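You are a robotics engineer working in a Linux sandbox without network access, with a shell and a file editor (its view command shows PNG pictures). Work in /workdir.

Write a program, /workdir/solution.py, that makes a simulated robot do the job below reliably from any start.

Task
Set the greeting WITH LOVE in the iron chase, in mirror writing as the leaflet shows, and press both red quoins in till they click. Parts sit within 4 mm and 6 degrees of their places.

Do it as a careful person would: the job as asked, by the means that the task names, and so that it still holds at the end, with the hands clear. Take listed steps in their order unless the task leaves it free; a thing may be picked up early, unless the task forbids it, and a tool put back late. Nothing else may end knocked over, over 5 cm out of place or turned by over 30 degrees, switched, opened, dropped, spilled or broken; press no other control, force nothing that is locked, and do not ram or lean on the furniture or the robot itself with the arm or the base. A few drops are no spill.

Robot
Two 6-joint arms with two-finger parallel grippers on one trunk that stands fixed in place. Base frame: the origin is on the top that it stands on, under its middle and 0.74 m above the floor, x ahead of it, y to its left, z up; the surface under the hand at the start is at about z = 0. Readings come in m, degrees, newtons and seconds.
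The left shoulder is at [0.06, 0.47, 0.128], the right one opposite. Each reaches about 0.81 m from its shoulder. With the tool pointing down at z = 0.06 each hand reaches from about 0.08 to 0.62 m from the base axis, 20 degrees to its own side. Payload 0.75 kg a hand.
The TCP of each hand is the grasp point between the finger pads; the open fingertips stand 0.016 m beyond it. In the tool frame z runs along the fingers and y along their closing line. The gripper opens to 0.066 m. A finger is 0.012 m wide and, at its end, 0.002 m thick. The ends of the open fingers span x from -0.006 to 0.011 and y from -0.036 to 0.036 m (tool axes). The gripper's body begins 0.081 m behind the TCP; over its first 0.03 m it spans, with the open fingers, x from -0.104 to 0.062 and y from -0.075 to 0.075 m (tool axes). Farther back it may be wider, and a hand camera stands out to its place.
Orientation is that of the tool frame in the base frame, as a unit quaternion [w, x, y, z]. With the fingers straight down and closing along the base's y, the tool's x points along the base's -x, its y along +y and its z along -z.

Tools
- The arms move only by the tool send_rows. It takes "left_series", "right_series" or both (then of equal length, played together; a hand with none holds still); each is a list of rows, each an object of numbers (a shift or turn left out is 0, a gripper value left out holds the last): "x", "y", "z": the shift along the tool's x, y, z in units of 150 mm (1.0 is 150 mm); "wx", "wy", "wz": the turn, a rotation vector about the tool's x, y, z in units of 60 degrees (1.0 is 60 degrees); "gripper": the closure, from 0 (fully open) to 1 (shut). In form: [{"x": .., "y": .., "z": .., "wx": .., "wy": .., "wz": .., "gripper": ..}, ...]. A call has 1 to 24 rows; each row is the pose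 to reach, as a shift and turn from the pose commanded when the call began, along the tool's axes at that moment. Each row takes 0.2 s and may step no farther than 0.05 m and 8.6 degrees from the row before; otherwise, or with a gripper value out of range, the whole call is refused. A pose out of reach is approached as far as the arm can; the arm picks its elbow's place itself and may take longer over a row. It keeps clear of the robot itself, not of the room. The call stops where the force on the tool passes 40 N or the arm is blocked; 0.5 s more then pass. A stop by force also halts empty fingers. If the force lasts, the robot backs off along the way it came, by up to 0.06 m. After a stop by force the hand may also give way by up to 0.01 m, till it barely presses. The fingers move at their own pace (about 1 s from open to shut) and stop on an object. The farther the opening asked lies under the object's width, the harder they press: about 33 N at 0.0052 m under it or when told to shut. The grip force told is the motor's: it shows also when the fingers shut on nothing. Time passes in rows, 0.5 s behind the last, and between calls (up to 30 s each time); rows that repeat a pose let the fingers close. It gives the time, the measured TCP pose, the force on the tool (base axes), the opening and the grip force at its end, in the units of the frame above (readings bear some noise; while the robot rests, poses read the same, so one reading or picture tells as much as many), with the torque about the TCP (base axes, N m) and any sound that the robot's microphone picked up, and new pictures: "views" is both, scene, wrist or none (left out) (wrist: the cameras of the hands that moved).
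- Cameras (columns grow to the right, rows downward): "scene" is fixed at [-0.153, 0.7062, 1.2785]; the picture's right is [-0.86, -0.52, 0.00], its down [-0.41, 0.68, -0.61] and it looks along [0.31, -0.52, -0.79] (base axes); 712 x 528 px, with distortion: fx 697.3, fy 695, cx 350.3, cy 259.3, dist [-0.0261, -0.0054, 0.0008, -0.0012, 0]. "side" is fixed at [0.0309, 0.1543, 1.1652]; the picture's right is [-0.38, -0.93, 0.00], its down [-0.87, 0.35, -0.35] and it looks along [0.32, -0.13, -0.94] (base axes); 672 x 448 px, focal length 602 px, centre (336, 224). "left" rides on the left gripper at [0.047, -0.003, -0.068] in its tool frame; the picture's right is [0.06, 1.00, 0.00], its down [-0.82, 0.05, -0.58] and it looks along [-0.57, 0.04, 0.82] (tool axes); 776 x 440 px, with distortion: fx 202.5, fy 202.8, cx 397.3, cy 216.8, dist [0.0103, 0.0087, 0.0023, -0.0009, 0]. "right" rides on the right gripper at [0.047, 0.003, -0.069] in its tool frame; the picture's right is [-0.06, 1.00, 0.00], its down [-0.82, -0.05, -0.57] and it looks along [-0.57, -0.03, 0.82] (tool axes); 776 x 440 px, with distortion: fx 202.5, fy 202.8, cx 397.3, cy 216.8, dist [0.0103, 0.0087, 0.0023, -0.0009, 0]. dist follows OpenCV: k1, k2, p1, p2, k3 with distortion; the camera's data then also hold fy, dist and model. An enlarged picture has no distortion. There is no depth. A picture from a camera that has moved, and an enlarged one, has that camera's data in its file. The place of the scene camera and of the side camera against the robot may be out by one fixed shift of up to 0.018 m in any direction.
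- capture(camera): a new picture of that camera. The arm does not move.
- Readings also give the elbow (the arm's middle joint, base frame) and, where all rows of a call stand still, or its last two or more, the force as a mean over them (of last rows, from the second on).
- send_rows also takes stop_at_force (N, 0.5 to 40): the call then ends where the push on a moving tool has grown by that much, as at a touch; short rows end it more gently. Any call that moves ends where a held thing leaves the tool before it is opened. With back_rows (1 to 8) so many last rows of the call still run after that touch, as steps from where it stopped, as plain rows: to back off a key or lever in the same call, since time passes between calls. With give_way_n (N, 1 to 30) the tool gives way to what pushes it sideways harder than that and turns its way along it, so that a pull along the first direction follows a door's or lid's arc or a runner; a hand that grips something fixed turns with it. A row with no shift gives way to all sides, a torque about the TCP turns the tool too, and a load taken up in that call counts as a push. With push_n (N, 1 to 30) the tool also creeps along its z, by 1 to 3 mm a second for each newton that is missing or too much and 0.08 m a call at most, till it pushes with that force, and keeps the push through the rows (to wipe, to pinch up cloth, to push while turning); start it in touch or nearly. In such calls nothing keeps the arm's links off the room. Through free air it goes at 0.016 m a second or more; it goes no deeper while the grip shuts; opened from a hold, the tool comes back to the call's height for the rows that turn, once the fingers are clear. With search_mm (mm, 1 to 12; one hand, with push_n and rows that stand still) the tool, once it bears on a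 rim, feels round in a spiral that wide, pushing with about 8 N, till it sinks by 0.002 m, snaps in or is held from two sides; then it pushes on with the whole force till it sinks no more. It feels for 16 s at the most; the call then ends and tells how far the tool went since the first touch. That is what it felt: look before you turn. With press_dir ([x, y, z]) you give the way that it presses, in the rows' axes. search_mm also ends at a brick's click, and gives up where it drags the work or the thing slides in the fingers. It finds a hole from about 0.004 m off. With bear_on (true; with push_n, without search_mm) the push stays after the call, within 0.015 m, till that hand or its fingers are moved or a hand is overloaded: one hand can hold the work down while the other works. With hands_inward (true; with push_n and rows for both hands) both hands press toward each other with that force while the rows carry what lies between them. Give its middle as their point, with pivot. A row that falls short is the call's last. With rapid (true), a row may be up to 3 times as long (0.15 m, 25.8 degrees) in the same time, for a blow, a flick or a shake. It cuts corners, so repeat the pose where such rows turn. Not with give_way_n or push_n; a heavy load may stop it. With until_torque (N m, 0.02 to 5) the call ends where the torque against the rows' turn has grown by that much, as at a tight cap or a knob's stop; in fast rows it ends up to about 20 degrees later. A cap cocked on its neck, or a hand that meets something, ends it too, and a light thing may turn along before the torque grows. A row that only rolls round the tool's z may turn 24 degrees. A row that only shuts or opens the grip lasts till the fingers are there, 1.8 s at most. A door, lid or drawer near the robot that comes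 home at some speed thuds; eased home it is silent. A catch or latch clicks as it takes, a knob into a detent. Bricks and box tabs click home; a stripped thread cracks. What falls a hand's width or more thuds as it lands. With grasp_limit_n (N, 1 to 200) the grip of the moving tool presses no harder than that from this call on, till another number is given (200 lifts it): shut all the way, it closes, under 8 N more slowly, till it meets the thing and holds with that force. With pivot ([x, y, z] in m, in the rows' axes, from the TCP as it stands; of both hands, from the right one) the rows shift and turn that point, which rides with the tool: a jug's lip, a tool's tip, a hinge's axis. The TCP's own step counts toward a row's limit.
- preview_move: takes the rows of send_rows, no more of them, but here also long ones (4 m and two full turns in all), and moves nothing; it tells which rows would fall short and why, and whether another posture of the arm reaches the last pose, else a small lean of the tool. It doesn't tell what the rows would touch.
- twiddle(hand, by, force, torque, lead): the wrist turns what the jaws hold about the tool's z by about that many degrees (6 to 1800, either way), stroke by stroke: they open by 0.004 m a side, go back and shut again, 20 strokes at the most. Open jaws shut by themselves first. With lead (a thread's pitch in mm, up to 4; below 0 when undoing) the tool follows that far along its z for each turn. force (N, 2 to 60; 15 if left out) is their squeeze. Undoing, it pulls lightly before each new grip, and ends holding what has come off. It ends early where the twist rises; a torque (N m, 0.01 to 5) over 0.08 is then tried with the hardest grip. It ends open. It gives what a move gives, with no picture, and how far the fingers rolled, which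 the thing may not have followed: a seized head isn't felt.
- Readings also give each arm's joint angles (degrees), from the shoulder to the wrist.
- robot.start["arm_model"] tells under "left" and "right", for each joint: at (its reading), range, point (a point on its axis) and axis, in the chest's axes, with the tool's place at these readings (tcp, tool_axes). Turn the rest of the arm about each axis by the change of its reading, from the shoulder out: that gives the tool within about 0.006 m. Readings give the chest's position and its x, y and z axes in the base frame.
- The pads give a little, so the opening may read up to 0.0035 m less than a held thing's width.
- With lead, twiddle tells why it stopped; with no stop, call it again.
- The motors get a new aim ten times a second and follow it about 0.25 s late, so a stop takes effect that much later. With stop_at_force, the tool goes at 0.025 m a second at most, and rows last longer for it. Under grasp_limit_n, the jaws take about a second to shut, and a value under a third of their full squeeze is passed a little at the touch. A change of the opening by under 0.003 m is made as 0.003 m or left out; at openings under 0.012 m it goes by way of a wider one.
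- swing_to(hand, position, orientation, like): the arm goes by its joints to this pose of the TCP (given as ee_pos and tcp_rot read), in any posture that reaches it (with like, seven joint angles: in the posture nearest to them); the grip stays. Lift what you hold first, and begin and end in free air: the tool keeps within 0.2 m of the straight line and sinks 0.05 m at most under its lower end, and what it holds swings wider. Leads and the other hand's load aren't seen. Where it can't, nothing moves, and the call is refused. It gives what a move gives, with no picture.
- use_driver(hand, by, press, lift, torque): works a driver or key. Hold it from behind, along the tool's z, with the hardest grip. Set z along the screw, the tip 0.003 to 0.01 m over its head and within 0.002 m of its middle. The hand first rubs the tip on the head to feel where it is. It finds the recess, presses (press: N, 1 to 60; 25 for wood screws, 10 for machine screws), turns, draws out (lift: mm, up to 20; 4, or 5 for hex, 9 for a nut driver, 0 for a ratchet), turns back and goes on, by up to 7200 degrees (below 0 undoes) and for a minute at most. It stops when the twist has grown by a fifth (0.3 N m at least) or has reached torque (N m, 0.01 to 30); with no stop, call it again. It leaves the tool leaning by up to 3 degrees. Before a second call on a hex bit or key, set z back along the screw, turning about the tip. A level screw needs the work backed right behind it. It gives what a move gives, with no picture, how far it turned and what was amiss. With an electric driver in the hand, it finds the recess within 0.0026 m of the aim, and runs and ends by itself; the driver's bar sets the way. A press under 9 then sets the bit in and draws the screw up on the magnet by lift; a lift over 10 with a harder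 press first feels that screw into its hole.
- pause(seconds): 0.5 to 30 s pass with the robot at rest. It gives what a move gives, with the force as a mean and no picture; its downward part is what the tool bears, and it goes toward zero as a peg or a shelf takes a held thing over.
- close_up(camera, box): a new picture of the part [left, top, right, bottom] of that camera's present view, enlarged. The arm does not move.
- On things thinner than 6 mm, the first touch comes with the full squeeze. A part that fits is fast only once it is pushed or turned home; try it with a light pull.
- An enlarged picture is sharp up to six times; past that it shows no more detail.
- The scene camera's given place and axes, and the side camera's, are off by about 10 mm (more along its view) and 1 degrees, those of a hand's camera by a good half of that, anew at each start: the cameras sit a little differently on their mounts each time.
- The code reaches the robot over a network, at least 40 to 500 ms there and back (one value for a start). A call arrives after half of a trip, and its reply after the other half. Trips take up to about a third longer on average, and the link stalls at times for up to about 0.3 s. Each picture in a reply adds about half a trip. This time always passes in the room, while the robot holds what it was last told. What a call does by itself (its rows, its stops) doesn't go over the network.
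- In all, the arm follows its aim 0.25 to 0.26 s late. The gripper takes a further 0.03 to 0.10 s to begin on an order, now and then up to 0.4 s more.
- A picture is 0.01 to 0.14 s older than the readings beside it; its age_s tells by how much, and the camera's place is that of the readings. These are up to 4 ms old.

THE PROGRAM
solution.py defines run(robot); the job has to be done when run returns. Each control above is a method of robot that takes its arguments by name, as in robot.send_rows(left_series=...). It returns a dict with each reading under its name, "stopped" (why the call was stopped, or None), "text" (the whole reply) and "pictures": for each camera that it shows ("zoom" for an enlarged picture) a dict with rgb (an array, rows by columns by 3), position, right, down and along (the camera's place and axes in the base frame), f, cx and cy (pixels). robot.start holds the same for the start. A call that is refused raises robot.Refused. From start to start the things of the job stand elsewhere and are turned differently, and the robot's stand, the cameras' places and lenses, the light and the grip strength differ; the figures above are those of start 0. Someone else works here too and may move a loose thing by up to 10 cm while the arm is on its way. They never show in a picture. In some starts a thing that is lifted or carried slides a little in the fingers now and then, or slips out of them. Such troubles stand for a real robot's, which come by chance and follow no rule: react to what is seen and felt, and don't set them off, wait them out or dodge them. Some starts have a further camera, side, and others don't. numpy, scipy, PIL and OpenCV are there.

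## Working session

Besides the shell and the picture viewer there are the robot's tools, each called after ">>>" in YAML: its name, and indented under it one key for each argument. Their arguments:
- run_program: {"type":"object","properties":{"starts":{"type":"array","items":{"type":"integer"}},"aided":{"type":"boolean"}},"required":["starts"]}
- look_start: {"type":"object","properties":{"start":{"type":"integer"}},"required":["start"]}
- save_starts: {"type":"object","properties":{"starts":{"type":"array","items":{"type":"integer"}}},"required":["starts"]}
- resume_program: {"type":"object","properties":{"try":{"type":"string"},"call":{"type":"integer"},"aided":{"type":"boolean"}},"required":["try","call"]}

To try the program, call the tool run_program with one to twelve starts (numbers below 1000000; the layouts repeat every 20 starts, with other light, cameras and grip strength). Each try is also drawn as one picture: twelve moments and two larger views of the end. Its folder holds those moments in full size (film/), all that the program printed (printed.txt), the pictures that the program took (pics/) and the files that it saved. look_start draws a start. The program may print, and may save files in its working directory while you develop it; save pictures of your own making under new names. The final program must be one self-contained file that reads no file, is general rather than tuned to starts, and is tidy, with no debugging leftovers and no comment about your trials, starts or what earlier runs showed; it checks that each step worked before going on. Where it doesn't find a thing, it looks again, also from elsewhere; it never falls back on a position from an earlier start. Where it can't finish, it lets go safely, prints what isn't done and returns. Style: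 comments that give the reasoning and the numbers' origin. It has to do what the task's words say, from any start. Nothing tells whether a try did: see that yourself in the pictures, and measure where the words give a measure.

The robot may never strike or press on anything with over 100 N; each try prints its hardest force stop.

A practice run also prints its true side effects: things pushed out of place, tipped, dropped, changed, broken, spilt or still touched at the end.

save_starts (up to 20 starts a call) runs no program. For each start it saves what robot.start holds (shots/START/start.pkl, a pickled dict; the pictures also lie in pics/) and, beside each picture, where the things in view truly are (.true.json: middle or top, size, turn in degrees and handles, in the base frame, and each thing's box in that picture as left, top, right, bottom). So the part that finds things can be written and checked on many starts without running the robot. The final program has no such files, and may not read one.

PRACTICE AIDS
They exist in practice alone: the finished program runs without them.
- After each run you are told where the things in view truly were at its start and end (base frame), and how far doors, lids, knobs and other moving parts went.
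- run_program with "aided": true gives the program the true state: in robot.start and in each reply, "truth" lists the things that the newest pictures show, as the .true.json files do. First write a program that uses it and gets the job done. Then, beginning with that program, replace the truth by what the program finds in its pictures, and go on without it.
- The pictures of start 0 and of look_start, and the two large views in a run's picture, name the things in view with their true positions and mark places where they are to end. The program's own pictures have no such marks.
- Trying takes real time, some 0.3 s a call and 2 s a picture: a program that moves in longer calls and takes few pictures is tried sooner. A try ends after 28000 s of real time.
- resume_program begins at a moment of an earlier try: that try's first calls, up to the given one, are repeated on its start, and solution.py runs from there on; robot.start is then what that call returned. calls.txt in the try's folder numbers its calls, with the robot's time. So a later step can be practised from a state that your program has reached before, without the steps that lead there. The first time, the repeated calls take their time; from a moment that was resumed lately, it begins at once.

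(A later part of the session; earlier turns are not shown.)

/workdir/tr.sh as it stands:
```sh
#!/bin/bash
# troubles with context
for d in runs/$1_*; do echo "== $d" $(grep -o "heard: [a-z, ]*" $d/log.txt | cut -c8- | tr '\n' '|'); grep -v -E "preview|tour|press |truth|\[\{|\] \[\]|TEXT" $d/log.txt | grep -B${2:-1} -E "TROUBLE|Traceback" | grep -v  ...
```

```bash
cd /workdir/src && cat p6_table.py
```

```text
# ---------------------------------------------------------------- the table

def finger_skin():
    """Points on the +y finger when shut, dense near the tip where room is tight."""
    points = []
    for z in (16, 13, 10, 7, 4, 0, -5, -11, -20, -35, -52, -70):
        row = [np.interp(-z, -FINGER[:, 0], column) for column in FINGER.T]
        points += [(x, y, z) for y, *span in (row[1:4], row[4:]) for x in np.linspace(*span, 4)]
    return np.array(points)


FINGER_SKIN = finger_skin()
# Rail, camera, housing and wrist, in tool axes; the task gives their overall spans.
BODY_SKIN = np.concatenate([box_skin(low, high, 28) for low, high in (
    ((-24, -75, -100), (24, 75, -72)), ((24, -24, -110), (64, 24, -66)),
    ((-116, -24, -140), (-24, 24, -90)), ((-42, -42, -230), (42, 42, -100)))])


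def hand_skin(opening):
    finger = FINGER_SKIN + opening / 2 * Y
    return np.r_[finger, finger * (1, -1, 1), BODY_SKIN]


def room(points, boxes):
    """The least gap between the points and the boxes (frame, low, high); below 0 if inside."""
    least = np.inf
    for frame, low, high in boxes:
        local = (points - frame[:3, 3]) @ frame[:3, :3]
        least = min(least, np.maximum(low - local, local - high).max(1).min())
    return least


def outside(point, frame, low, high):
    """The same for one point, seen from above."""
    local = apply(inv(frame), point)
    return np.maximum(low - local, local - high)[:2].max()


def slab(height):
    return pose(), np.array([-900, -1200, -100]), np.array([1200, 900, height])


def marks_show(view, chase):
    """How red the picture is where the chase, in this pose, has its marks."""
    marks = apply(inv(view.camera()) @ chase, [[(MARK, side * ROW, FLOOR) for side in (-1, 1)]])
    return redness(view, np.log(view.sample(view.rgb, view.pixels(marks)) + 4.0)).sum()


def shows_mat(view, thing):
    """Whether the view has bare mat where most of the thing should be."""
    points = (thing.corners() + thing.middle()) / 2
    pixels = view.pixels(apply(inv(view.camera()), points[None]))
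    green = np.abs(view.warmth(np.log(view.sample(view.rgb, pixels) + 4.0))) < 0.17
    return (green & (view.sample(view.clear(), pixels) > 0)).mean() > 0.7


def greenery(views):
    """Cells of 4 mm, and their places, that show the mat in any of the views."""
    green = False
    for view in views:
        logs, valid, places = overhead(view, MAT_TOP, 4, WORKSPACE)
        green = green | valid & (np.abs(view.warmth(logs)) < 0.17)
    return np.uint8(green), places


class Thing:
    def __init__(self, shape, frame, score):
        self.shape, self.frame, self.score = shape, frame, score
        self.slot = None        # where it is set, once it is
        self.fresh = False      # whether the hand has just measured it from right above

    def corners(self):
        return apply(self.frame, self.shape.corners)

    def middle(self):
        return apply(self.frame, self.shape.middle)

    def overlaps(self, other):
        """Whether either one's middle lies in the other, give or take the error of a far view."""
        margin = 12 if self.shape is other.shape else 5
        return any(room(a.middle()[None], [(b.frame, b.shape.low, b.shape.high)]) < margin
                   for a, b in ((self, other), (other, self)))


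# The part of the table that the right arm can reach, and (radius, bearing) from its
# shoulder of the spots from which the hand camera sees all of that.
WORKSPACE = np.array([[20, -680], [660, 200]])
TILES = [(210, 35), (360, 60), (510, 55), (640, 52), (500, 8), (360, 12), (230, -10)]
# Distance, spin, lean and sideways lean of the views that tell the arm's errors apart.
TOUR = [(260, 0, 0, 0), (200, 50, 22, 0), (190, 100, 0, 24), (200, 150, -18, 0), (170, 90, 0, 0),
        (200, 20, 0, -24), (190, -40, -20, 10), (170, -90, 0, 0), (200, -100, 24, -14), (210, -150, 0, 18)]
CARRY = 58      # the height at which the lowest point of hand and load crosses the table


class Table:
    """What lies where, how the hand gets across without touching it, and the looking."""

    def __init__(self, arm):
        self.arm, self.signs = arm, SignFinder()
        self.things, self.chase, self.mat, self.ready = [], None, None, False
        self.green, self.last_seen = None, {}       # the map of bare mat; where lost parts were
        self.held = self.hold = None        # the thing in the fingers, and its pose in tool axes
        foot = arm.foot
        # The arm's eight-sided foot and its column, and the camera mast at the origin.
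        self.fixtures = [(pose(foot, turn(k * 45 * DEG * Z)), np.array([-98, -41, 0]), np.array([98, 41, 20]))
                         for k in range(4)]
        self.fixtures += [(pose(foot), np.array([-55, -55, 0]), np.array([55, 55, 175])),
                          (pose(), np.array([-55, -55, 0]), np.array([55, 55, 900])), slab(0)]

    def obstacles(self, but=None):
        boxes = self.fixtures + [(thing.frame, thing.shape.low, thing.shape.high)
                                 for thing in self.things if thing is not but and thing is not self.held]
        if self.chase is not None:
            boxes.append((self.chase, CHASE.low, CHASE.high * (1, 1, 0) + FLOOR * Z))
            for side in (-1, 1):
                for inner in ((END, -SIDE, 0), (-END, SIDE, 0)):
                    ends = np.array([inner, CHASE.high]) * (side, side, 1)
                    boxes.append((self.chase, ends.min(0), ends.max(0)))
        return boxes

    def covers(self, but=None):
        """What may hide edges of the chase."""
        if self.held:
            self.held.frame = self.arm.tool() @ self.hold
        return [thing.corners() for thing in self.things if thing is not but]

    # Getting about

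    def travel(self, goal, opening=None):
        """Go to a pose in free air by the first route that keeps 15 mm off everything."""
        arm = self.arm
        skin = hand_skin(66)
        if self.held:
            skin = np.r_[skin, apply(self.hold, self.held.shape.corners)]
        # Things may have been moved unseen, so count the whole table as 40 mm high.
        boxes = self.obstacles() + [slab(40)]
        ends = [arm.tool(), goal]
        end_rooms = [room(apply(end, skin), boxes) for end in ends]

        def spare(q):
            tool = arm.tool(q)
            needed = [gap - 3 + 0.2 * norm((tool - end)[:3, 3]) for gap, end in zip(end_rooms, ends)]
            return room(apply(tool, skin), boxes) - min(15, *needed)

        best = (-12, None)
        for route in self.routes(*ends, skin):
            postures = [q for q in map(arm.solve, route) if q is not None] + [arm.posture(goal)]
            path = arm.path(postures)
            least = min(map(spare, path))
            if least > best[0] and arm.allows(path):
                best = least, postures
                if least >= 0:
                    break
        if best[1] is None:
            raise Trouble('no free way')
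        arm.drive(best[1], opening=opening)

    def routes(self, start, goal, skin):
        """Waypoints to try: none, over the top, and through the open middle of the table."""
        def raised(tool, height):
            return pose(max(0, height - apply(tool, skin)[:, 2].min()) * Z) @ tool

        yield []
        for height in (CARRY, 85, 140, 220):
            first, last = raised(start, height), raised(goal, height)
            yield [first, last]
            yield [first, self.inward(first), self.inward(last), last]
            yield [self.inward(first), self.inward(last)]

    def inward(self, tool):
        """The pose moved into the ring round the shoulder where the arm is least hampered."""
        out = (tool[:3, 3] - self.arm.foot) * (1, 1, 0)
        return pose(unit(out) * np.clip(norm(out), 270, 380) - out) @ tool

    def berth(self, points):
        """Roughly how far points stay outside the zone that the robot keeps clear round its foot."""
        return norm(points - self.arm.foot, axis=1).min() - 130     # from previews, good to 15 mm

    def permits(self, *tools, spare=5):
        """Ask the robot whether it goes to these poses, with some room to spare towards its foot."""
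        tools = [pose(spare * unit(self.arm.foot - tool[:3, 3])) @ tool for tool in tools]
        postures = list(map(self.arm.solve, tools))
        way = [q for q in map(self.arm.solve, map(self.inward, (self.arm.tool(), tools[0]))) if q is not None]
        return all(q is not None for q in postures) and self.arm.allows(self.arm.path(way + postures))

    def lifted(self, tool, height):
        """The pose raised by the height; near the ends of the reach, at a slant towards its middle."""
        easier = unit((self.inward(tool) - tool)[:3, 3])
        goals = [pose(height * (Z + slant * easier)) @ tool for slant in (0, 0.3, 0.6, 1)]
        return next((goal for goal in goals if self.arm.solve(goal) is not None and self.permits(goal)), goals[-1])

    def look(self, point, distance, points=None, turned=False, facing=Z):
        """A picture of the point, from about the way it is facing, where the hand has room."""
        boxes = self.obstacles()
        out, left, up = facing @ turn(np.arctan2(*(point - self.arm.foot)[1::-1]) * Z)
        spins = (0, 60, -60, 120, -120, 165)
        for lean, spin in itertools.product((0, -20, 20), spins[::-1] if turned else spins):
            tool = viewpoint(self.arm, point, distance, spin * DEG, lean * DEG - np.arctan2(out, up), -np.arcsin(left))
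            if tool is not None and room(apply(tool, hand_skin(66)), boxes) > 25 and self.permits(tool):
                self.travel(tool, 66)
                return photograph(self.arm, points)
        raise Trouble('no place to look from')

    def look_over(self, tiles, distance=340):
        return [self.look(self.arm.foot + turn(bearing * DEG * Z) @ (radius, 0, 25), distance)
                for radius, bearing in tiles]

    def look_at_chase(self, turned=False):
        return self.look(self.chase[:3, 3] + 20 * Z, 240, apply(self.chase, CHASE.corners), turned)

    # Finding things

    def explore(self):
        """The first survey, which also calibrates the arm against the chase."""
        arm = self.arm
        self.chase, arm.errors = None, np.zeros_like(arm.errors)
        views = self.look_over(TILES)
        tints = np.concatenate([np.log(view.rgb[::4, ::4] + 4.0).reshape(-1, 3) @ WARM for view in views])
        arm.mat_tint = np.median(tints[tints < -0.25])      # nothing else is this green
        self.find_mat(views)
        frame, view, information = self.find_chase(views)
        sightings = [(view.q, inv(view.camera()) @ frame, information)]
        self.chase, misfit = calibrate(arm, sightings, frame)
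        for distance, *angles in TOUR:
            tool = viewpoint(arm, self.chase[:3, 3] + 10 * Z, distance, *np.array(angles) * DEG)
            if tool is None or room(apply(tool, hand_skin(66)), self.obstacles()) < 25 or not self.permits(tool):
                continue
            self.travel(tool)
            view = photograph(arm, apply(self.chase, CHASE.corners), 16)
            frame, share, information = fit(view, CHASE, self.chase, (15, 15, 10, 0.06, 0.06, 0.1),
                                            (16, 10, 6, 3, 1.4, 0.8, 0.5))
            if share > 0.4:
                sightings.append((view.q, inv(view.camera()) @ frame, information))
                self.chase, misfit = calibrate(arm, sightings, self.chase)
            LOG('tour', share, misfit)
        if len(sightings) < 7 or misfit > 3:
            raise Trouble('the views of the chase do not agree')
        self.find_mat(views)
        self.take_stock(views)
        self.ready = True
        LOG('explored', [(t.shape.name, round(float(t.score), 2)) for t in self.things])

    def survey(self):
        """Look over everything anew, since things are not where they were thought to be."""
        views = self.look_over(TILES)
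        self.things = [thing for thing in self.things if thing.slot]
        self.shift_chase(self.find_chase(views)[0])
        if not self.track_chase(self.look_at_chase()):
            raise Trouble('the chase is not found')
        return views

    def find_mat(self, views):
        """The mat's rectangle, and the leaflet that leans back from just beyond its far edge."""
        green, places = greenery(views)
        _, labels, stats, _ = cv2.connectedComponentsWithStats(cv2.morphologyEx(green, cv2.MORPH_OPEN, np.ones((3, 3))))
        cells = places[labels == 1 + stats[1:, cv2.CC_STAT_AREA].argmax()]
        yaw = ((cv2.minAreaRect(np.float32(cells[:, :2]))[2] + 45) % 90 - 45) * DEG
        frame = pose(rotation=turn(yaw * Z))
        low, high = np.percentile(apply(inv(frame), cells), (0.3, 99.7), axis=0)
        low[2] = 0
        leaflet = frame @ pose((high[0] + 8, (low[1] + high[1]) / 2, 0), turn(17 * DEG * Y))
        self.mat = frame, low, high
        self.fixtures[7:] = [self.mat, (leaflet, np.array([0, -220, -20]), np.array([150, 220, 320]))]

    def off_mat(self, point):
        """How far a point lies beyond the mat's edge; below 0 on the mat."""
        return outside(point, *self.mat)

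    def in_chase(self, point):
        return outside(point, self.chase, CHASE.low, CHASE.high) < 0

    def ground(self, spot):
        """The height of what a thing at this spot most likely rests on."""
        return MAT_TOP + FLOOR + 2 if self.in_chase(spot) else MAT_TOP if self.off_mat(spot) < 0 else 0

    def find_quoin(self, view, spot):
        return find_quoin(view, spot, self.ground(spot))

    def find_chase(self, views):
        """(pose, view, information) of the chase; its red marks tell which way round it lies."""
        guesses = [(score, guess, view) for view in views
                   for score, guess in slab_guesses(view, CHASE, IRON_WARMTH, 22, WORKSPACE)]
        # Once it holds much type, it is found more surely by that.
        inside = [thing for thing in self.things if thing.slot]
        places = {thing.shape: thing.slot.place for thing in inside if not thing.shape.symmetric}
        guesses += [(score, frame @ inv(places[block]), view) for view in views if places
                    for score, frame, block in self.signs.find(view, WORKSPACE) if block in places]
        fits = []
        for _, guess, view in sorted(guesses, key=lambda entry: -entry[0])[:4]:
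            for reaches in ((10, 6, 3), (3, 1.4, 0.8)):
                guess = max((guess, guess @ HALF_TURN), key=lambda frame: marks_show(view, frame))
                covers = [apply(guess @ thing.slot.place, thing.shape.corners) for thing in inside]
                guess, share, information = fit(view, CHASE, guess, (20, 20, 15, 0.08, 0.08, 0.15), reaches, covers)
            if marks_show(view, guess) > 0.5:
                fits.append((share, guess, view, information))
        share, *found = max(fits, key=lambda entry: entry[0], default=[0])
        if share < 0.3:
            raise Trouble('the chase is not found')
        return found

    def take_stock(self, views):
        """Note all that the views show, then search them harder for the blocks still missing."""
        self.green = greenery(views)
        for view in views:
            self.note(view, WORKSPACE)
        for view in views:
            missing = [block for block in BLOCKS.values() if all(thing.shape is not block for thing in self.things)]
            self.enter_all(self.seek(view, WORKSPACE, missing), False)

    def seek(self, view, window, shapes):
        """The blocks among these shapes that the view shows, even if tilted or fallen over."""
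        blocks = [shape for shape in shapes if isinstance(shape, Block)]
        spots = [spot for spot in ink_spots(view, window) if not self.foreign(spot)] if blocks else []
        fits = [(block, *self.signs.askew(view, spot, block)) for spot in spots for block in blocks]
        # So many attitudes are tried that chance likenesses score a little higher.
        return [Thing(block, frame, score) for block, score, frame in fits if score > FOUND + 0.05]

    def seek_bare(self, view, window, block):
        """The block by its body alone; that scores low, so that any sign seen there overrules it."""
        covers = [thing.corners() for thing in self.things if thing.shape is not block]
        fits = [find_bare(view, spot, block, self.ground(spot)) for spot in wood_spots(view, window, covers)
                if not self.foreign(spot) and norm(spot - view.camera()[:3, 3]) < 330]
        return [Thing(block, frame, score / 2) for score, frame in fits if score > 0.85]

    def note(self, view, window, wanted=(), close=False):
        """Enter and return the things that a view shows. A close view overrules earlier ones."""
        seen = [Thing(block, frame, score) for score, frame, block in self.signs.find(view, window)]
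        seen += self.seek(view, window, wanted)
        for old in [thing for thing in seen + self.things if close and thing.shape in wanted]:
            if isinstance(old.shape, Block) and not old.slot:
                score, frame = settle(view, old.shape, old.frame, NEARLY_KNOWN)
                seen += [Thing(old.shape, frame, score)] * int(score > FOUND + 0.05)
        for score, guess in [] if close else slab_guesses(view, BAR, BAR_WARMTH, 26, window)[:1]:
            if all(score > bar.score and not bar.slot for bar in self.things if bar.shape is BAR):
                seen.append(Thing(BAR, guess, score))
        found = self.enter_all(seen, close)
        fits = [self.find_quoin(view, spot) for spot in red_spots(view, window)
                if not self.foreign(spot) and not self.explains_red(spot, view)]
        found += self.enter_all([Thing(QUOIN, frame, score) for score, frame in fits if score > QUOIN.least], close)
        for block in wanted:
            if isinstance(block, Block) and all(new.shape is not block for new in seen):
                found += self.enter_all(self.seek_bare(view, window, block), close)
        self.things = [thing for thing in self.things if thing in found or thing.slot or not shows_mat(view, thing)]
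        return found

    def foreign(self, spot):
        """Whether a spot belongs to the leaflet, or to the other kit to the left of the mat."""
        frame, _, high = self.mat
        return room(spot[None], self.fixtures[-1:]) < 5 or apply(inv(frame), spot)[1] > high[1] + 45

    def explains_red(self, spot, view):
        """Whether a red patch is a sign, a mark or a set quoin."""
        eye = view.camera()[:3, 3]
        known = [thing.middle() + 8 * Z for thing in self.things
                 if thing.slot or thing.shape.name in ('heart', 'hexagon')]
        quoins = [thing.middle() for thing in self.things if thing.shape is QUOIN]
        known += [mark for mark in apply(self.chase, [(MARK, side * ROW, FLOOR) for side in (-1, 1)])
                  if all(norm((mark - quoin)[:2]) > 15 for quoin in quoins)]
        beside = [norm(np.cross(point - eye, unit(spot - eye))) for point in known]
        return min(beside, default=np.inf) < 15

    def enter_all(self, seen, close):
        """Enter what one view shows; where its findings overlap, only the best of them."""
        best = [new for new in seen if not any(other.score > new.score and other.overlaps(new) for other in seen)]
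        return [self.enter(new, close) for new in sorted(best, key=lambda new: new.score)]

    def enter(self, new, close):
        """Two things can't share a place: what is set stays, else the better seen one."""
        rivals = [old for old in self.things if old.overlaps(new)]
        if any(old.slot or old.shape is not new.shape and old.score > new.score for old in rivals):
            return None
        thing = next((old for old in rivals if old.shape is new.shape), new)
        if close or new.score > thing.score:
            thing.frame, thing.score = new.frame, new.score
        # There is one bar and one of each block, and chance likenesses score under 0.85.
        sole = new.shape is BAR or close and new.score > 0.85 and new.shape is not QUOIN
        self.things = [old for old in self.things
                       if old not in rivals and (old.slot or not sole or old.shape is not new.shape)] + [thing]
        return thing

    def forget(self, thing):
        self.things = [other for other in self.things if other is not thing]

    def loose(self, shape):
        """The best seen thing of this shape that is not set yet, or None."""
        return max((thing for thing in self.things if thing.shape is shape and not thing.slot),
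                   key=lambda thing: thing.score, default=None)

    def search_plan(self, last):
        """(spot, facing) to look at: from all sides where a part was last, then everywhere."""
        frame, low, high = self.mat
        spots = [apply(frame, (x, y, 25)) for x in np.linspace(low[0] - 50, high[0] - 20, 4)
                 for y in np.linspace(low[1] + 10, high[1], 5)]
        if last is None:
            return [(spot, Z) for spot in spots]
        last = last * (1, 1, 0) + 25 * Z
        sides = [turn(k * 90 * DEG * Z) @ unit(Z - X) for k in range(4)]
        return ([(last, facing) for facing in [Z] + sides]
                + [(spot, Z) for spot in sorted(spots, key=lambda spot: norm(spot - last))])

    def locate(self, shape):
        """Find a loose part: where it was last seen, or else on a search that starts there."""
        plan, refuted = None, []
        while True:
            thing = self.loose(shape)
            if thing and thing.fresh:
                thing.fresh = False
                return thing
            if thing:
                place = thing.middle()
                if sum(norm(place - other) < 25 for other in refuted) < 3 and self.inspect(thing):
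                    return thing
                self.forget(thing)
                refuted.append(place)
                self.last_seen[shape] = refuted[0]
                continue
            if plan is None:
                plan = self.search_plan(self.last_seen.get(shape))
            if not plan:
                raise Trouble('it is not found')
            spot, facing = plan.pop(0)
            try:
                self.note(self.look(spot, 260, facing=facing), WORKSPACE, [shape])
            except Trouble:
                self.arm.keep_in_step()

    def inspect(self, thing):
        """Measure a thing and its neighbours from close by. False if it is not there."""
        for turned in (False, True):
            point = thing.middle()
            near = np.r_[thing.corners(), point + corners((-55, -55, 0), (55, 55, 0))]
            steep = isinstance(thing.shape, Block) and tilt_of(thing.frame) > 30 * DEG
            view = self.look(point, 250 if thing.shape is BAR else 185, near, turned,
                             unit(Z + steep * thing.frame[:3, 2] * (1, 1, 0)))
            found = self.note(view, around(point, 110), [thing.shape], close=True)
            LOG('inspect', thing.shape.name, point, thing in found, thing.score, round(tilt_of(thing.frame) / DEG))
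            if thing not in self.things:
                return False
            if self.measure_bar(thing, view) if thing.shape is BAR else thing in found:
                return True
        return False

    def measure_bar(self, bar, view):
        """Needs both ends in view. A narrow bar's slope is hard to see, so it counts as level."""
        for score, guess in slab_guesses(view, BAR, BAR_WARMTH, 26, around(bar.middle(), 150)):
            share, frame = refit(view, BAR, guess, (20, 8, 12, 0.003, 0.003, 0.1), wide=(10, 6))
            LOG('bar fit', score, share)
            if score > 0.7 and share > BAR.least:
                bar.frame, bar.score = frame, score
                return True
        return False

    def track_chase(self, view):
        """Correct the chase's pose, and that of all that is set in it, from a close view."""
        frame, share, _ = fit(view, CHASE, self.chase, (4, 4, 3, 0.01, 0.01, 0.03),
                              (6, 3, 1.4, 0.8, 0.5), self.covers())
        if share < 0.45:
            return False
        self.shift_chase(frame)
        return True

    def shift_chase(self, frame):
        for thing in self.things:
            if thing.slot:
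                thing.frame = frame @ inv(self.chase) @ thing.frame
        self.chase = frame

    def free_spots(self, near):
        """Places within easy reach that showed 35 mm of bare mat all round, the nearest first."""
        green, places = self.green
        green = cv2.medianBlur(green, 3)
        for corners_now in [thing.corners() for thing in self.things if thing is not self.held] \
                + [apply(self.chase, CHASE.corners)]:
            cv2.fillConvexPoly(green, cv2.convexHull(np.int32((corners_now[:, :2] - WORKSPACE[0]) / 4)), 0)
        radius = norm(places[..., :2] - self.arm.foot[:2], axis=2)
        bare = cv2.distanceTransform(green, cv2.DIST_L2, 5) * 4
        bare[(radius < 230) | (radius > 520)] = 0
        # A short carry counts as well as room: 10 mm of way are worth 1 mm of room, up to 50.
        way = norm(places - near, axis=2) + norm(places - self.chase[:3, 3], axis=2)
        merit = np.float32((bare > 34) * (np.minimum(bare, 50) + 200 - way / 10))
        return [places[cell] for cell in peaks(merit, 0, 10)[:4]]
```

```bash
cd /workdir/src && sed -n 1,260p p7_job.py
```

```text
# ---------------------------------------------------------------- the job

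class Slot:
    """Where a part belongs, and the way in.

    The gaps are about 1 mm, no more than the arm's accuracy. So a part goes in tilted, its
    low corner first, and is then pushed lightly against the wall that this corner belongs at.
    """

    def __init__(self, shape, x, side):
        self.shape, self.side = shape, side
        self.thing, self.locked = None, False       # what is set here; whether it has clicked
        self.place = pose((x, 0 if shape is BAR else side * ROW, FLOOR))
        self.corner = shape.high * (1, -side, 0)
        self.wall = apply(self.place, self.corner) + ((1.1, -0.55, 0) if shape is BAR else (0, -side * 0.57, 0))
        # Steps: the corner's x, y and z from the wall, roll and pitch in degrees, push in N.
        # Allowed misses, in mm and degrees, are what a seated part can show to the camera.
        if shape is BAR:
            steps = [(-3.5, 3.5, 26, 14, 0, 0, 0, 0), (-3.5, 3.5, 5.7, 14, 3, 0, 0, 0),
                     (0, 3.5, 5.7, 14, 3, 1.5, 0, 0), (0, 3.5, 3.6, 14, -0.5, 1, 0, -2),
                     (0, 0, 3.2, 14, -0.3, 1, -2.5, -1), (0, 0, 0, 0, 0, 0, -1, -2.5)]
            allowed = 1.8, 1.1, 4, 6, 2, 0.8
        elif shape is QUOIN:
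            # No room to stay off the last block: meet it above the rim and slide down along it.
            steps = [(-4, 3.5, 28, 10, 0, 0, 0, 0), (-4, 3.5, 14, 10, 0, 0, 0, 0),
                     (0, 3.5, 14, 10, 0, 2.5, 0, 0), (0, 3.5, 6.5, 10, 0, 2, 0, 0),
                     (0, 0, 6.5, 10, 0, 2, -2, 0), (0, 0, 0, 0, 0, 1, -1.2, -2.5)]
            allowed = 4, 2, 4, 4, 4, 4.5
        else:
            steps = [(-4, 3.5, 28, 10, 0, 0, 0, 0), (-4, 3.5, 6.5, 10, 0, 0, 0, 0),
                     (-4, 0, 6.5, 10, 0, 0, -2, 0), (-4, 0, 0, 0, 0, 0, -1.2, -2.5)]
            allowed = 2.8, 2, 3.5, 7, 7, 4.5
        self.steps = np.array(steps) * (1, side, 1, side * DEG, DEG, 1, side, 1)
        self.allowed = np.array(allowed) * (1, 1, 1, DEG, DEG, DEG)

    def way(self, step):
        """The part's pose in the chase at one step of the way in."""
        return pose(self.wall + step[:3], turn(step[4] * Y) @ turn(step[3] * X)) @ pose(-self.corner)

    def miss(self, frame):
        """How far the top of a part with this pose in the chase is from its place: shift and turn."""
        if self.shape.symmetric and frame[0, 0] < 0:
            frame = frame @ HALF_TURN
        top = pose(self.shape.size * Z)
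        return twist_of(inv(self.place @ top) @ frame @ top)

    def holds(self, frame):
        return (np.abs(self.miss(frame)) < self.allowed).all()


def make_slots():
    """The leaflet's order: the bar, the two rows from the end without marks, the quoins."""
    slots = [Slot(BAR, 0, 1)]
    for side, names in ((1, ('W', 'I', 'T', 'H', 'hexagon')), (-1, ('heart', 'L', 'O', 'V', 'E'))):
        edge = END
        for name in names:
            slots.append(Slot(BLOCKS[name], edge - BLOCKS[name].size[0] / 2, side))
            edge -= BLOCKS[name].size[0]
    # A quoin has 3 mm of play between the last block and the rim.
    return slots + [Slot(QUOIN, edge - QUOIN.high[0], side) for side in (1, -1)]


class Grip:
    """A way to hold a part: the tool's pose in the part's axes, and the width held.

    The fingers close along the y of the axes, come in pitched about it, and end at the tip.
    """

    def __init__(self, shape, axes, pitch, tip):
        self.tool = pose(tip, axes @ turn(pitch * Y) @ DOWN) @ pose(-FINGERTIP)
        self.width = shape.size @ np.abs(axes[:, 1])
        self.slant = np.arccos(np.clip(-self.tool[2, 2], -1, 1))      # from straight above the sign
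        # To go into the chase, the fingers must not stick out towards the block before.
        finger = apply(self.tool, FINGER_SKIN)
        self.sets = (abs(axes[1, 1]) > 0.5 and self.slant < 35 * DEG
                     and finger[finger[:, 2] < 21, 0].max() < shape.high[0] + 1)


def make_grips(shape):
    """(cost, grip) for all ways to hold a part; off its middle costs more."""
    grips = []
    closings = [turn(angle * DEG * axis) for angle, axis in ((0, Z), (180, Z), (90, Z), (-90, Z), (90, X), (-90, X))]
    for axes, pitch in itertools.product(closings[:2 if shape is BAR else 6], np.arange(-180, 180, 15) * DEG):
        along, _, up = (axes * np.minimum(shape.size @ np.abs(axes) / 2 - 7, 25)).T
        if axes[2, 2] > 0.5 and abs(pitch) < 35 * DEG:
            # The tips stay 3 mm above the rim and the bar when the part is seated.
            middle = Z * ({BAR: 4.5, QUOIN: 14.5}.get(shape, 14) + 4 * abs(np.sin(pitch)))
            shifts = 0 * X, along, -along
        else:
            middle, shifts = shape.middle, (0 * X, along, -along, up, -up)
        grips += [(norm(shift) / 5, Grip(shape, axes, pitch, middle + shift)) for shift in shifts]
    return grips


def face_down(frame):
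    """By how many quarter turns a thing is from upright."""
    return round(tilt_of(frame) / (np.pi / 2))


def ways_to_lie(frame):
    """The axes, but for yaw, to put a thing down with: a quarter turn nearer upright, else as it lies."""
    up = nearest_axis(frame[2, :3])
    same = turn(np.pi * X) if up[2] < 0 else turn(np.cross(up, Z) * np.pi / 2)
    sides = [turn(side * np.pi / 2) for side in (Y, -Y, X, -X)]
    return [sides if up[2] < 0 else [np.eye(3)], [same]][:1 + (up[2] < 1)]


def quoin_like(frame, other):
    """Of the two poses that a quoin may be given, the one nearer to the other pose."""
    return min((frame, frame @ HALF_TURN), key=lambda choice: norm(twist_of(inv(other) @ choice)[3:]))


BACK = 45               # the hand looks, comes in and leaves from this far back along its fingers
FLATTEST = 63 * DEG     # leaning more than this, the gripper's body meets the table


class Job:
    def __init__(self, robot):
        self.robot, self.arm = robot, Arm(robot)
        self.table, self.slots = Table(self.arm), make_slots()
        self.grips = {shape: make_grips(shape) for shape in (BAR, QUOIN, *BLOCKS.values())}
        self.failed = []        # grips that went wrong with the present part
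        self.taken_from = None

    # Planning

    def fits(self, tool, opening, boxes):
        """The hand's least gap on its way in to this pose; None if the arm can't do it."""
        if any(self.arm.solve(tool @ pose(-back * Z)) is None for back in (0, BACK)):
            return None
        skin = hand_skin(opening)
        way_in = np.concatenate([skin - back * Z for back in (0, 12, BACK)])
        return room(apply(tool, way_in), [box for box in boxes if room(tool[None, :3, 3], [box]) < 250])

    def options(self, thing, frame, wanted=lambda grip: True):
        """Yield (cost, grip, opening) for the ways to take a thing that has this pose, best first."""
        boxes, found = self.table.obstacles(but=thing), []
        for cost, grip in self.grips[thing.shape]:
            tool = frame @ grip.tool
            lean = np.arccos(np.clip(-tool[2, 2], -1, 1))
            if lean > FLATTEST or not wanted(grip):
                continue
            cost += lean / (15 * DEG) + 8 * self.failed.count(grip)
            for play in (7, 4.5, 2.5):
                opening = grip.width + 2 * play
                gap = self.fits(tool, opening, boxes)
                if gap is None:
                    break
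                berth = self.table.berth(apply(tool, hand_skin(opening)))
                if gap > -1 and berth > -35:
                    # Under 4 mm, room beside the part and beside its neighbours both count.
                    total = cost + 2.5 * max(0, 4 - gap) + 1.5 * max(0, 5 - play) + 0.1 * max(0, -berth)
                    found += [(total + extra, grip, opening, berth, spare)
                              for extra, spare in ((0, 5), (7, 1.5))[:1 + (berth < 10)]]
                if gap > 4 and berth > 10:
                    break
        for cost, grip, opening, berth, spare in sorted(found, key=lambda option: option[0])[:120]:
            if berth < 25 and abs(opening - self.arm.opening) > 3:
                self.arm.set_opening(opening)       # the robot judges by the fingers as they stand
            if self.table.permits(frame @ grip.tool @ pose(-BACK * Z), frame @ grip.tool, spare=spare):
                yield cost, grip, opening

    def setting_hold(self, slot, hold):
        """The part's pose in the hand (if symmetric, the better of two) that lets it go in."""
        choices = []
        for choice in (hold, hold @ HALF_TURN)[:1 + slot.shape.symmetric]:
            tools = [self.table.chase @ slot.way(step) @ inv(choice) for step in slot.steps[[0, -1]]]
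            postures = [self.arm.solve(tool) for tool in tools + [tools[1] @ pose(-BACK * Z)]]
            if all(q is not None and abs(q[5]) < 165 * DEG for q in postures) and \
                    room(apply(tools[1], BODY_SKIN), self.table.fixtures) > 12:
                choices.append((abs(postures[0][5]), choice))
        return min(choices, key=lambda entry: entry[0], default=(0, None))[1]

    def direct(self, thing, frame, slot):
        """The best option that also brings the part into its slot; its cost is infinite if none does."""
        def wanted(grip):
            return grip.sets and self.setting_hold(slot, inv(grip.tool)) is not None

        return next(self.options(thing, frame, wanted), (np.inf, None, None))

    def promising(self, thing, frame, slot):
        """Whether a part with this pose could be set, or else be turned by a quarter towards upright."""
        if face_down(frame) == 0:
            return self.direct(thing, frame, slot)[0] < 3
        steepest = (face_down(frame) * 90 - 40) * DEG
        return next(self.options(thing, frame, lambda grip: grip.slant < steepest), [np.inf])[0] < 5

    def detour(self, thing, slot):
        """(grip, opening, pose) to put a part down where it can be taken better."""
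        arm, table = self.arm, self.table
        table.green = greenery(table.look_over([(360, 60), (360, 12)]))
        spots, boxes = table.free_spots(thing.middle()), table.obstacles(but=thing)
        for attitudes in ways_to_lie(thing.frame):
            def turns_it(grip):
                return any((axes @ grip.tool[:3, 2])[2] < -np.cos(FLATTEST) for axes in attitudes)

            options, plans = list(itertools.islice(self.options(thing, thing.frame, turns_it), 20)), []
            for (rank, spot), axes, yaw in itertools.product(enumerate(spots), attitudes, np.arange(0, 360, 30) * DEG):
                frame = resting(thing.shape, spot, turn(yaw * Z) @ axes)
                for cost, grip, opening in options:
                    tool = frame @ grip.tool
                    if tool[2, 2] < -np.cos(FLATTEST) and (self.fits(tool, opening, boxes) or 0) > 3:
                        swing = np.abs(arm.solve(tool) - arm.solve(thing.frame @ grip.tool))[3:].sum()
                        height = thing.shape.size @ np.abs(axes[2])     # the lower, the more surely it stands
                        plans.append((cost + rank / 2 + swing / 3 + height / 10, grip, opening, frame))
                        break
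            for _, grip, opening, frame in sorted(plans, key=lambda plan: plan[0])[:30]:
                if self.promising(thing, frame, slot):
                    return grip, opening, frame
        raise Trouble('no way to take hold of it')

    # Handling

    def aim(self, thing, grip, opening):
        """Bring the hand just above its grip, and correct that by what it sees from there."""
        table = self.table
        for _ in range(3):
            table.travel(thing.frame @ grip.tool @ pose(-BACK * Z), opening)
            view = photograph(self.arm, thing.corners(), 14)
            if thing.shape is QUOIN:
                score, frame = table.find_quoin(view, thing.middle())
                frame = quoin_like(frame, thing.frame) if score else thing.frame
            else:
                # From here only one end of the bar shows, which tells little of its length or slope.
                doubt = (0.5, 4, 3, 0.02, 0.002, 0.05) if thing.shape is BAR else NEARLY_KNOWN
                score, frame = settle(view, thing.shape, thing.frame, doubt, known=True)
            change = twist_of(inv(thing.frame) @ frame)
            LOG('take', thing.shape.name, grip.tool[:3, 1], round(grip.slant / DEG), apply(grip.tool, FINGERTIP), opening, score, change / U6)
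            if score < thing.shape.least or norm(change[:3]) > 12 or norm(change[3:]) > 20 * DEG:
                break
            thing.frame, goal = frame, frame @ grip.tool
            if not table.permits(goal @ pose(-BACK * Z), goal, spare=1):
                thing.fresh = True
                raise Trouble('that grip is out of reach')
            if norm(change[:3]) < 4 and norm(change[3:]) < 5 * DEG:
                return goal
        raise Trouble('it is no longer as it was seen')

    def take(self, thing, grip, opening):
        """Grip a part and lift it just clear of the other things."""
        arm, table = self.arm, self.table
        self.failed.append(grip)
        goal = self.aim(thing, grip, opening)
        frame = self.taken_from = thing.frame
        TRUTH(self, thing)
        arm.move(goal @ pose(-16 * Z), pace=10)
        arm.trim(goal @ pose(-16 * Z), within=0.6, tries=3)
        arm.move(goal, pace=6)
        arm.trim(goal, within=1.5, tries=3)
        LOG('down', apply(inv(goal) @ arm.tool(), FINGERTIP) - FINGERTIP, arm.reply['right_force'])
        if norm(apply(arm.tool(), FINGERTIP) - apply(goal, FINGERTIP)) > 3.5:
            raise Trouble('the fingers did not get round it')
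        hold = inv(arm.tool()) @ frame
        arm.set_opening(0)
        LOG('gripped', arm.opening, grip.width, twist_of(grip.tool @ hold) / U6)
        if not -4.5 < arm.opening - grip.width < 2:
            arm.set_opening(opening)
            raise Trouble('the grip has the wrong width')
        # Closing centres the part between the pads and squares it to them.
        slip = twist_of(hold @ grip.tool) * (1, 0, 1, 0, 1, 0)
```

```bash
cd /workdir/src && sed -n 260,520p p7_job.py; cat dev_a.py dev_log.py build.sh tr.sh
```

```text
        slip = twist_of(hold @ grip.tool) * (1, 0, 1, 0, 1, 0)
        table.held, table.hold = thing, twist(slip) @ inv(grip.tool)
        arm.move(table.lifted(arm.tool(), max(12, CARRY - thing.corners()[:, 2].min())), pace=12)
        self.failed.pop()

    def let_go(self):
        """Stop pushing, open by 5 mm a side, and draw back along the fingers."""
        arm, table = self.arm, self.table
        arm.drive([arm.q], free=False)
        table.held.frame, table.held = arm.tool() @ table.hold, None
        arm.set_opening(arm.opening + 11)
        self.back_off()

    def back_off(self):
        """Draw empty fingers back along themselves if the arm can; else go up."""
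        goal = self.arm.tool() @ pose(-BACK * Z)
        if self.table.held or self.arm.solve(goal) is None or not self.table.permits(goal):
            goal = self.table.lifted(self.arm.tool(), BACK)
        self.arm.move(goal, pace=10, free=False)

    def put_down(self, frame):
        tool = frame @ inv(self.table.hold)
        self.table.travel(self.table.lifted(tool, 48))
        self.arm.drive([self.arm.posture(tool, (0, 0, -1))], pace=6, free=False)
        self.let_go()

    def stage(self, thing, slot):
        """Move a part to a free place on the mat from which it can be set."""
        grip, opening, frame = self.detour(thing, slot)
        self.take(thing, grip, opening)
        self.put_down(frame)

    def measure_held(self):
        """Where the part sits in the fingers now, for it may have slid or swung between the pads."""
        table = self.table
        shape, expected = table.held.shape, self.arm.tool() @ table.hold
        view = photograph(self.arm, apply(expected, shape.corners), 16)
        doubt = {BAR: (1, 0.8, 3, 0.03, 0.01, 0.02),
                 QUOIN: (2, 0.8, 4, 0.02, 0.02, 0.02)}.get(shape, (3, 0.8, 4, 0.04, 0.1, 0.04))
        slides = [0 * Z, -4 * Z, -8 * Z] + [5 * X, -5 * X] * (shape is not BAR)
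        fits = [refit(view, shape, expected @ pose(slide), doubt, known=True) for slide in slides]
        # Of two fits that are about as good, the one that has moved less is likelier.
        score, frame = max(fits, key=lambda entry: entry[0] - 0.01 * norm((entry[1] - expected)[:3, 3]))
        LOG('held', score, twist_of(inv(expected) @ frame) / U6)
        if score < shape.least:
            raise Trouble('it is not seen in the fingers')
        table.hold = inv(self.arm.tool()) @ frame

    def insert(self, slot):
        """Carry the held part over its slot, measure both, and feel it home. False if it sticks."""
        arm, table = self.arm, self.table
        hold = self.setting_hold(slot, table.hold)
        if hold is None:
            raise Trouble('it can not be set from this grip')
        table.hold = hold

        def tool_at(step):
            return table.chase @ slot.way(step) @ inv(table.hold)

        def push(steps):
            arm.drive([arm.posture(tool_at(step), table.chase[:3, :3] @ step[5:]) for step in steps],
                      pace=2.5, free=False)
            return slot.miss(inv(table.chase) @ arm.tool() @ table.hold)

        table.travel(pose(8 * Z) @ tool_at(slot.steps[0]))
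        before = table.chase
        if not table.track_chase(photograph(arm, apply(table.chase, CHASE.corners))):
            raise Trouble('the chase is no longer where it was')
        LOG('chase', twist_of(inv(before) @ table.chase) / U6)
        self.measure_held()
        TRUTH(self, table.held)
        arm.move(tool_at(slot.steps[0]), pace=8)
        arm.trim(tool_at(slot.steps[0]), apply(table.hold, slot.corner), within=0.6, tries=3)
        miss = push(slot.steps[1:])
        LOG('in', miss / U6, arm.reply['right_force'])
        if miss[2] > 3.5:       # on the rim or the bar it would stand 9 mm high or more
            arm.move(pose(30 * Z) @ arm.tool(), pace=6, free=False)
            return False
        if isinstance(slot.shape, Block):
            miss = push(np.array([(0, 0.3 * slot.side, 0.5, 0, 0, 3, 0, 0)]))    # close up the row
            LOG('slid', miss / U6, arm.reply['right_force'])
        self.let_go()
        return True

    def seated(self, thing, slot, view):
        """Whether the view shows a part in its slot. The chase must have been tracked in it."""
        table = self.table
        if thing.shape is BAR:
            score, frame = refit(view, BAR, thing.frame, (3, 3, 3, 0.003, 0.003, 0.03), table.covers(thing))
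        else:
            tilt = 0.01 if thing.shape is QUOIN else 0.1
            score, frame = refit(view, thing.shape, thing.frame, (3, 3, 3, tilt, tilt, 0.05), table.covers(thing))
        if score > thing.shape.least:
            thing.frame = frame
        LOG('seated', thing.shape.name, score, slot.miss(inv(table.chase) @ frame) / U6)
        return score > thing.shape.least and slot.holds(inv(table.chase) @ frame)

    def check(self, thing, slot):
        """Look whether a part that was just let go lies in its slot."""
        table = self.table
        if thing.shape is BAR:
            view = table.look_at_chase()
            seen = table.track_chase(view) and table.measure_bar(thing, view)
            LOG('bar', slot.miss(inv(table.chase) @ thing.frame) / U6)
            return seen and slot.holds(inv(table.chase) @ thing.frame)
        view = photograph(self.arm, apply(table.chase, CHASE.corners))
        table.track_chase(view)
        return self.seated(thing, slot, view)

    def press(self, slot):
        """Push a quoin down with shut fingers, harder and harder until it clicks."""
        arm, table, quoin = self.arm, self.table, slot.thing
        top, boxes = apply(quoin.frame, QUOIN.size * Z), table.obstacles(quoin)
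        tools = [pose(top, table.chase[:3, :3] @ turn(quarter * np.pi / 2 * Z) @ turn(pitch * DEG * Y) @ DOWN)
                 @ pose(-FINGERTIP) for pitch in (0, 15, -15, 30, -30) for quarter in range(4)]
        tool = next((tool for tool in tools if (self.fits(tool, 0, boxes) or 0) > 2 and table.permits(tool)), None)
        if tool is None:
            raise Trouble('no room to press it')
        table.travel(pose(BACK * Z) @ tool, 0)
        arm.move(pose(8 * Z) @ tool, pace=10)
        arm.trim(pose(8 * Z) @ tool, within=0.6, tries=3)
        clicks, beyond = arm.clicks, 0
        # About three quarters of the force asked for arrive; the robot itself stops at 40 N.
        # The click comes just before it is home, so the push goes on for two steps more.
        for force in range(2, 57, 6):
            arm.drive([arm.posture(tool, (0, 0, -force))], pace=4, free=False)
            LOG('press', force, apply(inv(table.chase) @ arm.tool(), FINGERTIP), arm.reply['right_force'])
            beyond += arm.clicks > clicks
            if beyond > 2 or beyond and force > 40:
                break
        arm.drive([arm.q], free=False)
        arm.move(pose(BACK * Z) @ tool, pace=10, free=False)

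    # The whole

    def fill(self, slot):
        """One go at a slot: set its part, or at least bring it nearer to being set."""
        table = self.table
        entry = [(table.chase @ slot.place, slot.shape.low - (8, 0, 0), slot.shape.high + 15 * Z)]
        for other in table.things:
            if not other.slot and other.shape is not slot.shape and table.in_chase(other.middle()) \
                    and room(apply(other.frame, box_skin(other.shape.low, other.shape.high, 6)), entry) < -2:
                if table.inspect(other):
                    return self.stage(other, next((s for s in self.slots if s.shape is other.shape), self.slots[1]))
                return table.forget(other)
        thing = table.locate(slot.shape)
        if slot.shape is QUOIN:
            # Its tilt can't be seen well, so one that may be tilted is first stood on the mat.
            if table.off_mat(thing.middle()) > -14 or table.in_chase(thing.middle()):
                return self.stage(thing, slot)
        if slot.shape is QUOIN or not slot.holds(inv(table.chase) @ thing.frame):
            cost, grip, opening = self.direct(thing, thing.frame, slot)
            if cost > 6 and cost >= next(self.options(thing, thing.frame), [0])[0] + 6:
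                return self.stage(thing, slot)
            self.take(thing, grip, opening)
            self.failed.append(grip)
            if not any(self.insert(slot) for _ in range(3)):
                raise Trouble('it does not go in')
            if not self.check(thing, slot):
                raise Trouble('it does not lie in its place')
        thing.slot, slot.thing = slot, thing
        TRUTH(self, thing)

    def verify(self):
        """Look over all that is set, from two sides if need be, and strike off what is amiss."""
        amiss = [slot for slot in self.slots if slot.thing]
        for turned in (False, True):
            if amiss:
                view = self.table.look_at_chase(turned)
                if not self.table.track_chase(view):
                    raise Trouble('the chase is no longer where it was')
                amiss = [slot for slot in amiss if not self.seated(slot.thing, slot, view)]
        for slot in self.slots:
            # What follows in the same row has to come out too, as a part goes in from that side.
            if slot.thing and not slot.locked and any(
                    bad is slot or bad.side == slot.side and bad.shape is not BAR
                    and bad.place[0, 3] > slot.place[0, 3] and slot.shape is not BAR for bad in amiss):
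                slot.thing.slot, slot.thing = None, None
        return not amiss

    def free_hand(self):
        """Get the hand clear, in step with its command, and empty."""
        arm, table = self.arm, self.table
        if table.held:
            arm.set_opening(0)
            if arm.opening < 10:        # it has slipped out, so it will lie about below
                frame = arm.tool() @ table.hold
                table.held.frame, table.held = pose((MAT_TOP - frame[2, 3]) * Z) @ frame, None
        lowest = apply(arm.tool() @ table.hold, table.held.shape.corners) if table.held else [apply(arm.tool(), FINGERTIP)]
        if np.min(lowest, 0)[2] < 45:
            self.back_off()
        arm.keep_in_step()
        if table.held:
            frames = [resting(table.held.shape, spot, turn(yaw * Z)) for spot in table.free_spots(arm.tool()[:3, 3])
                      for yaw in np.arange(0, 360, 30) * DEG]
            boxes = table.obstacles()
            self.put_down(next((frame for frame in frames
                                if (self.fits(frame @ inv(table.hold), arm.opening + 11, boxes) or 0) > 3),
                               self.taken_from))

    def recover(self, thorough):
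        """After a mishap, free the hand and make sure of the chase, or of the whole table."""
        table = self.table
        self.free_hand()
        if table.ready and (thorough or not table.track_chase(table.look_at_chase())):
            views = table.survey()
            self.verify()
            table.take_stock(views)

    def step(self):
        """Do the next thing that is needed. True when all is done and has been seen to be."""
        if not self.table.ready:
            return self.table.explore()
        slot = next((slot for slot in self.slots if not slot.thing or slot.shape is QUOIN and not slot.locked), None)
        if slot is None:
            return self.verify()
        if slot.thing:
            self.press(slot)
        elif slot.shape is not QUOIN or self.slots[-2].thing or self.verify():      # the type is checked first
            self.fill(slot)

    def progress(self):
        """Count what is done. The quoins are pressed in turn, so the clicks tell which are home."""
        for rank, slot in enumerate(self.slots[-2:]):
            slot.locked = bool(slot.thing) and self.arm.clicks > rank
        return self.table.ready + sum(bool(slot.thing) + slot.locked for slot in self.slots)

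    def work(self):
        """Step on while there is progress; each stage may take a dozen goes."""
        self.park_left()
        best = goes = mishaps = 0
        shaken = True       # the command is unknown at the start, as after a mishap
        while goes < 12:
            try:
                if shaken:
                    self.recover(thorough=mishaps % 3 == 2)
                    shaken = False
                if self.step():
                    return
            except (Trouble, self.robot.Refused) as trouble:
                LOG('TROUBLE', trouble)
                shaken, mishaps = True, mishaps + 1
            goes += 1
            if self.progress() > best:
                best, goes, mishaps, self.failed = self.progress(), 0, 0, []
        raise Trouble('no headway')

    def park_left(self):
        """Take the idle left hand to its own side if it starts over the work."""
        start = self.robot.start
        place = np.array(start['left_ee_pos'])
        if place[1] < 0.3:
            w, x, y, z = start['left_tcp_rot']
            shift = Rotation.from_quat([x, y, z, w]).inv().apply((0.33, 0.47, 0.28) - place) / 0.15
            self.robot.send_rows(left_series=[dict(zip('xyz', (shift * k / 16).tolist())) for k in range(1, 17)])
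def run(robot):
    job=Job(Spy(robot))
    try:
        job.work(); print('DONE', _S['n'], 'troubles', _S.get('tr',0))
    except Exception: LOG(traceback.format_exc()); print(traceback.format_exc()[-300:])
    DUMP(job)
import pickle, traceback, time
U6=np.r_[1,1,1,[DEG]*3]
_F=open('log.txt','w')
np.set_printoptions(suppress=True,precision=2,linewidth=170)
_S={'robot':None,'n':0,'truth':None,'views':[]}
def LOG(*a):
    a=[round(float(x),2) if isinstance(x,(float,np.floating)) else x for x in a]
    if a[0]=='TROUBLE': _S['tr']=_S.get('tr',0)+1
    print('[%d]'%_S['n'],*a,file=_F); _F.flush()
def _name(shape): return {'bar':'wooden spacing bar','quoin':'red spring quoin','heart':'heart block','hexagon':'hexagon block'}.get(shape.name,'letter %s block'%shape.name.lower())
def TRUTH(job,thing):
    T=_S['truth']
    if not T: return
    ch=[t for t in T if t['name']=='iron chase']; c=[t for t in T if t['name']==_name(thing.shape)]
    if not ch or not c: return
    C=pose(np.array(ch[0]['centre'])*1000-8*Z,turn(ch[0]['yaw']*DEG*Z)); mine=apply(inv(job.table.chase),thing.middle())
    t=min(c,key=lambda t:norm(apply(inv(C),np.array(t['centre'])*1000)-mine))
    LOG('   truth in chase',apply(inv(C),np.array(t['centre'])*1000),'yaw',t['yaw']-ch[0]['yaw'],'tilt',t['tilt'],'mine',mine,round((yaw_of(thing.frame)-yaw_of(job.table.chase))/DEG),round(tilt_of(thing.frame)/DEG),'chase',ch[0]['centre'],ch[0]['yaw'])
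class Spy:
    def __init__(s,r): s._r=r; s.start=r.start; s.Refused=r.Refused
    def __getattr__(s,k):
        f=getattr(s._r,k)
        def g(**kw):
            r=f(**kw); _S['n']+=1
            if r.get('truth'): _S['truth']=r['truth']
            t=r.get('text','')
            if k=='preview_move':
                if 'short' in t: LOG('   preview',t[t.find('('):][:90])
            elif r.get('stopped') or any(w in t.lower() for w in ('heard','short','reach')):
                LOG('   TEXT',k,r.get('stopped'),r.get('right_ee_pos'),r.get('right_force'),r.get('right_gripper_width'),[l[:200] for l in t.split('\n') if not l.startswith(('left_','right_','chest','time_s','right joints'))])
            return r
        return g
_photo=photograph
def photograph(arm,points=None,margin=8):
    v=_photo(arm,points,margin); _S['views'].append((_S['n'],v.q,v.opening,v.f,v.centre)); return v
def DUMP(job):
    st={k:v for k,v in job.robot.start.items()}
    pickle.dump(dict(views=_S['views'],errors=job.arm.errors,tint=job.arm.mat_tint,start=st,chase=job.table.chase,mat=job.table.mat),open('data.pkl','wb'))cat: build.sh: No such file or directory
cat: tr.sh: No such file or directory
```

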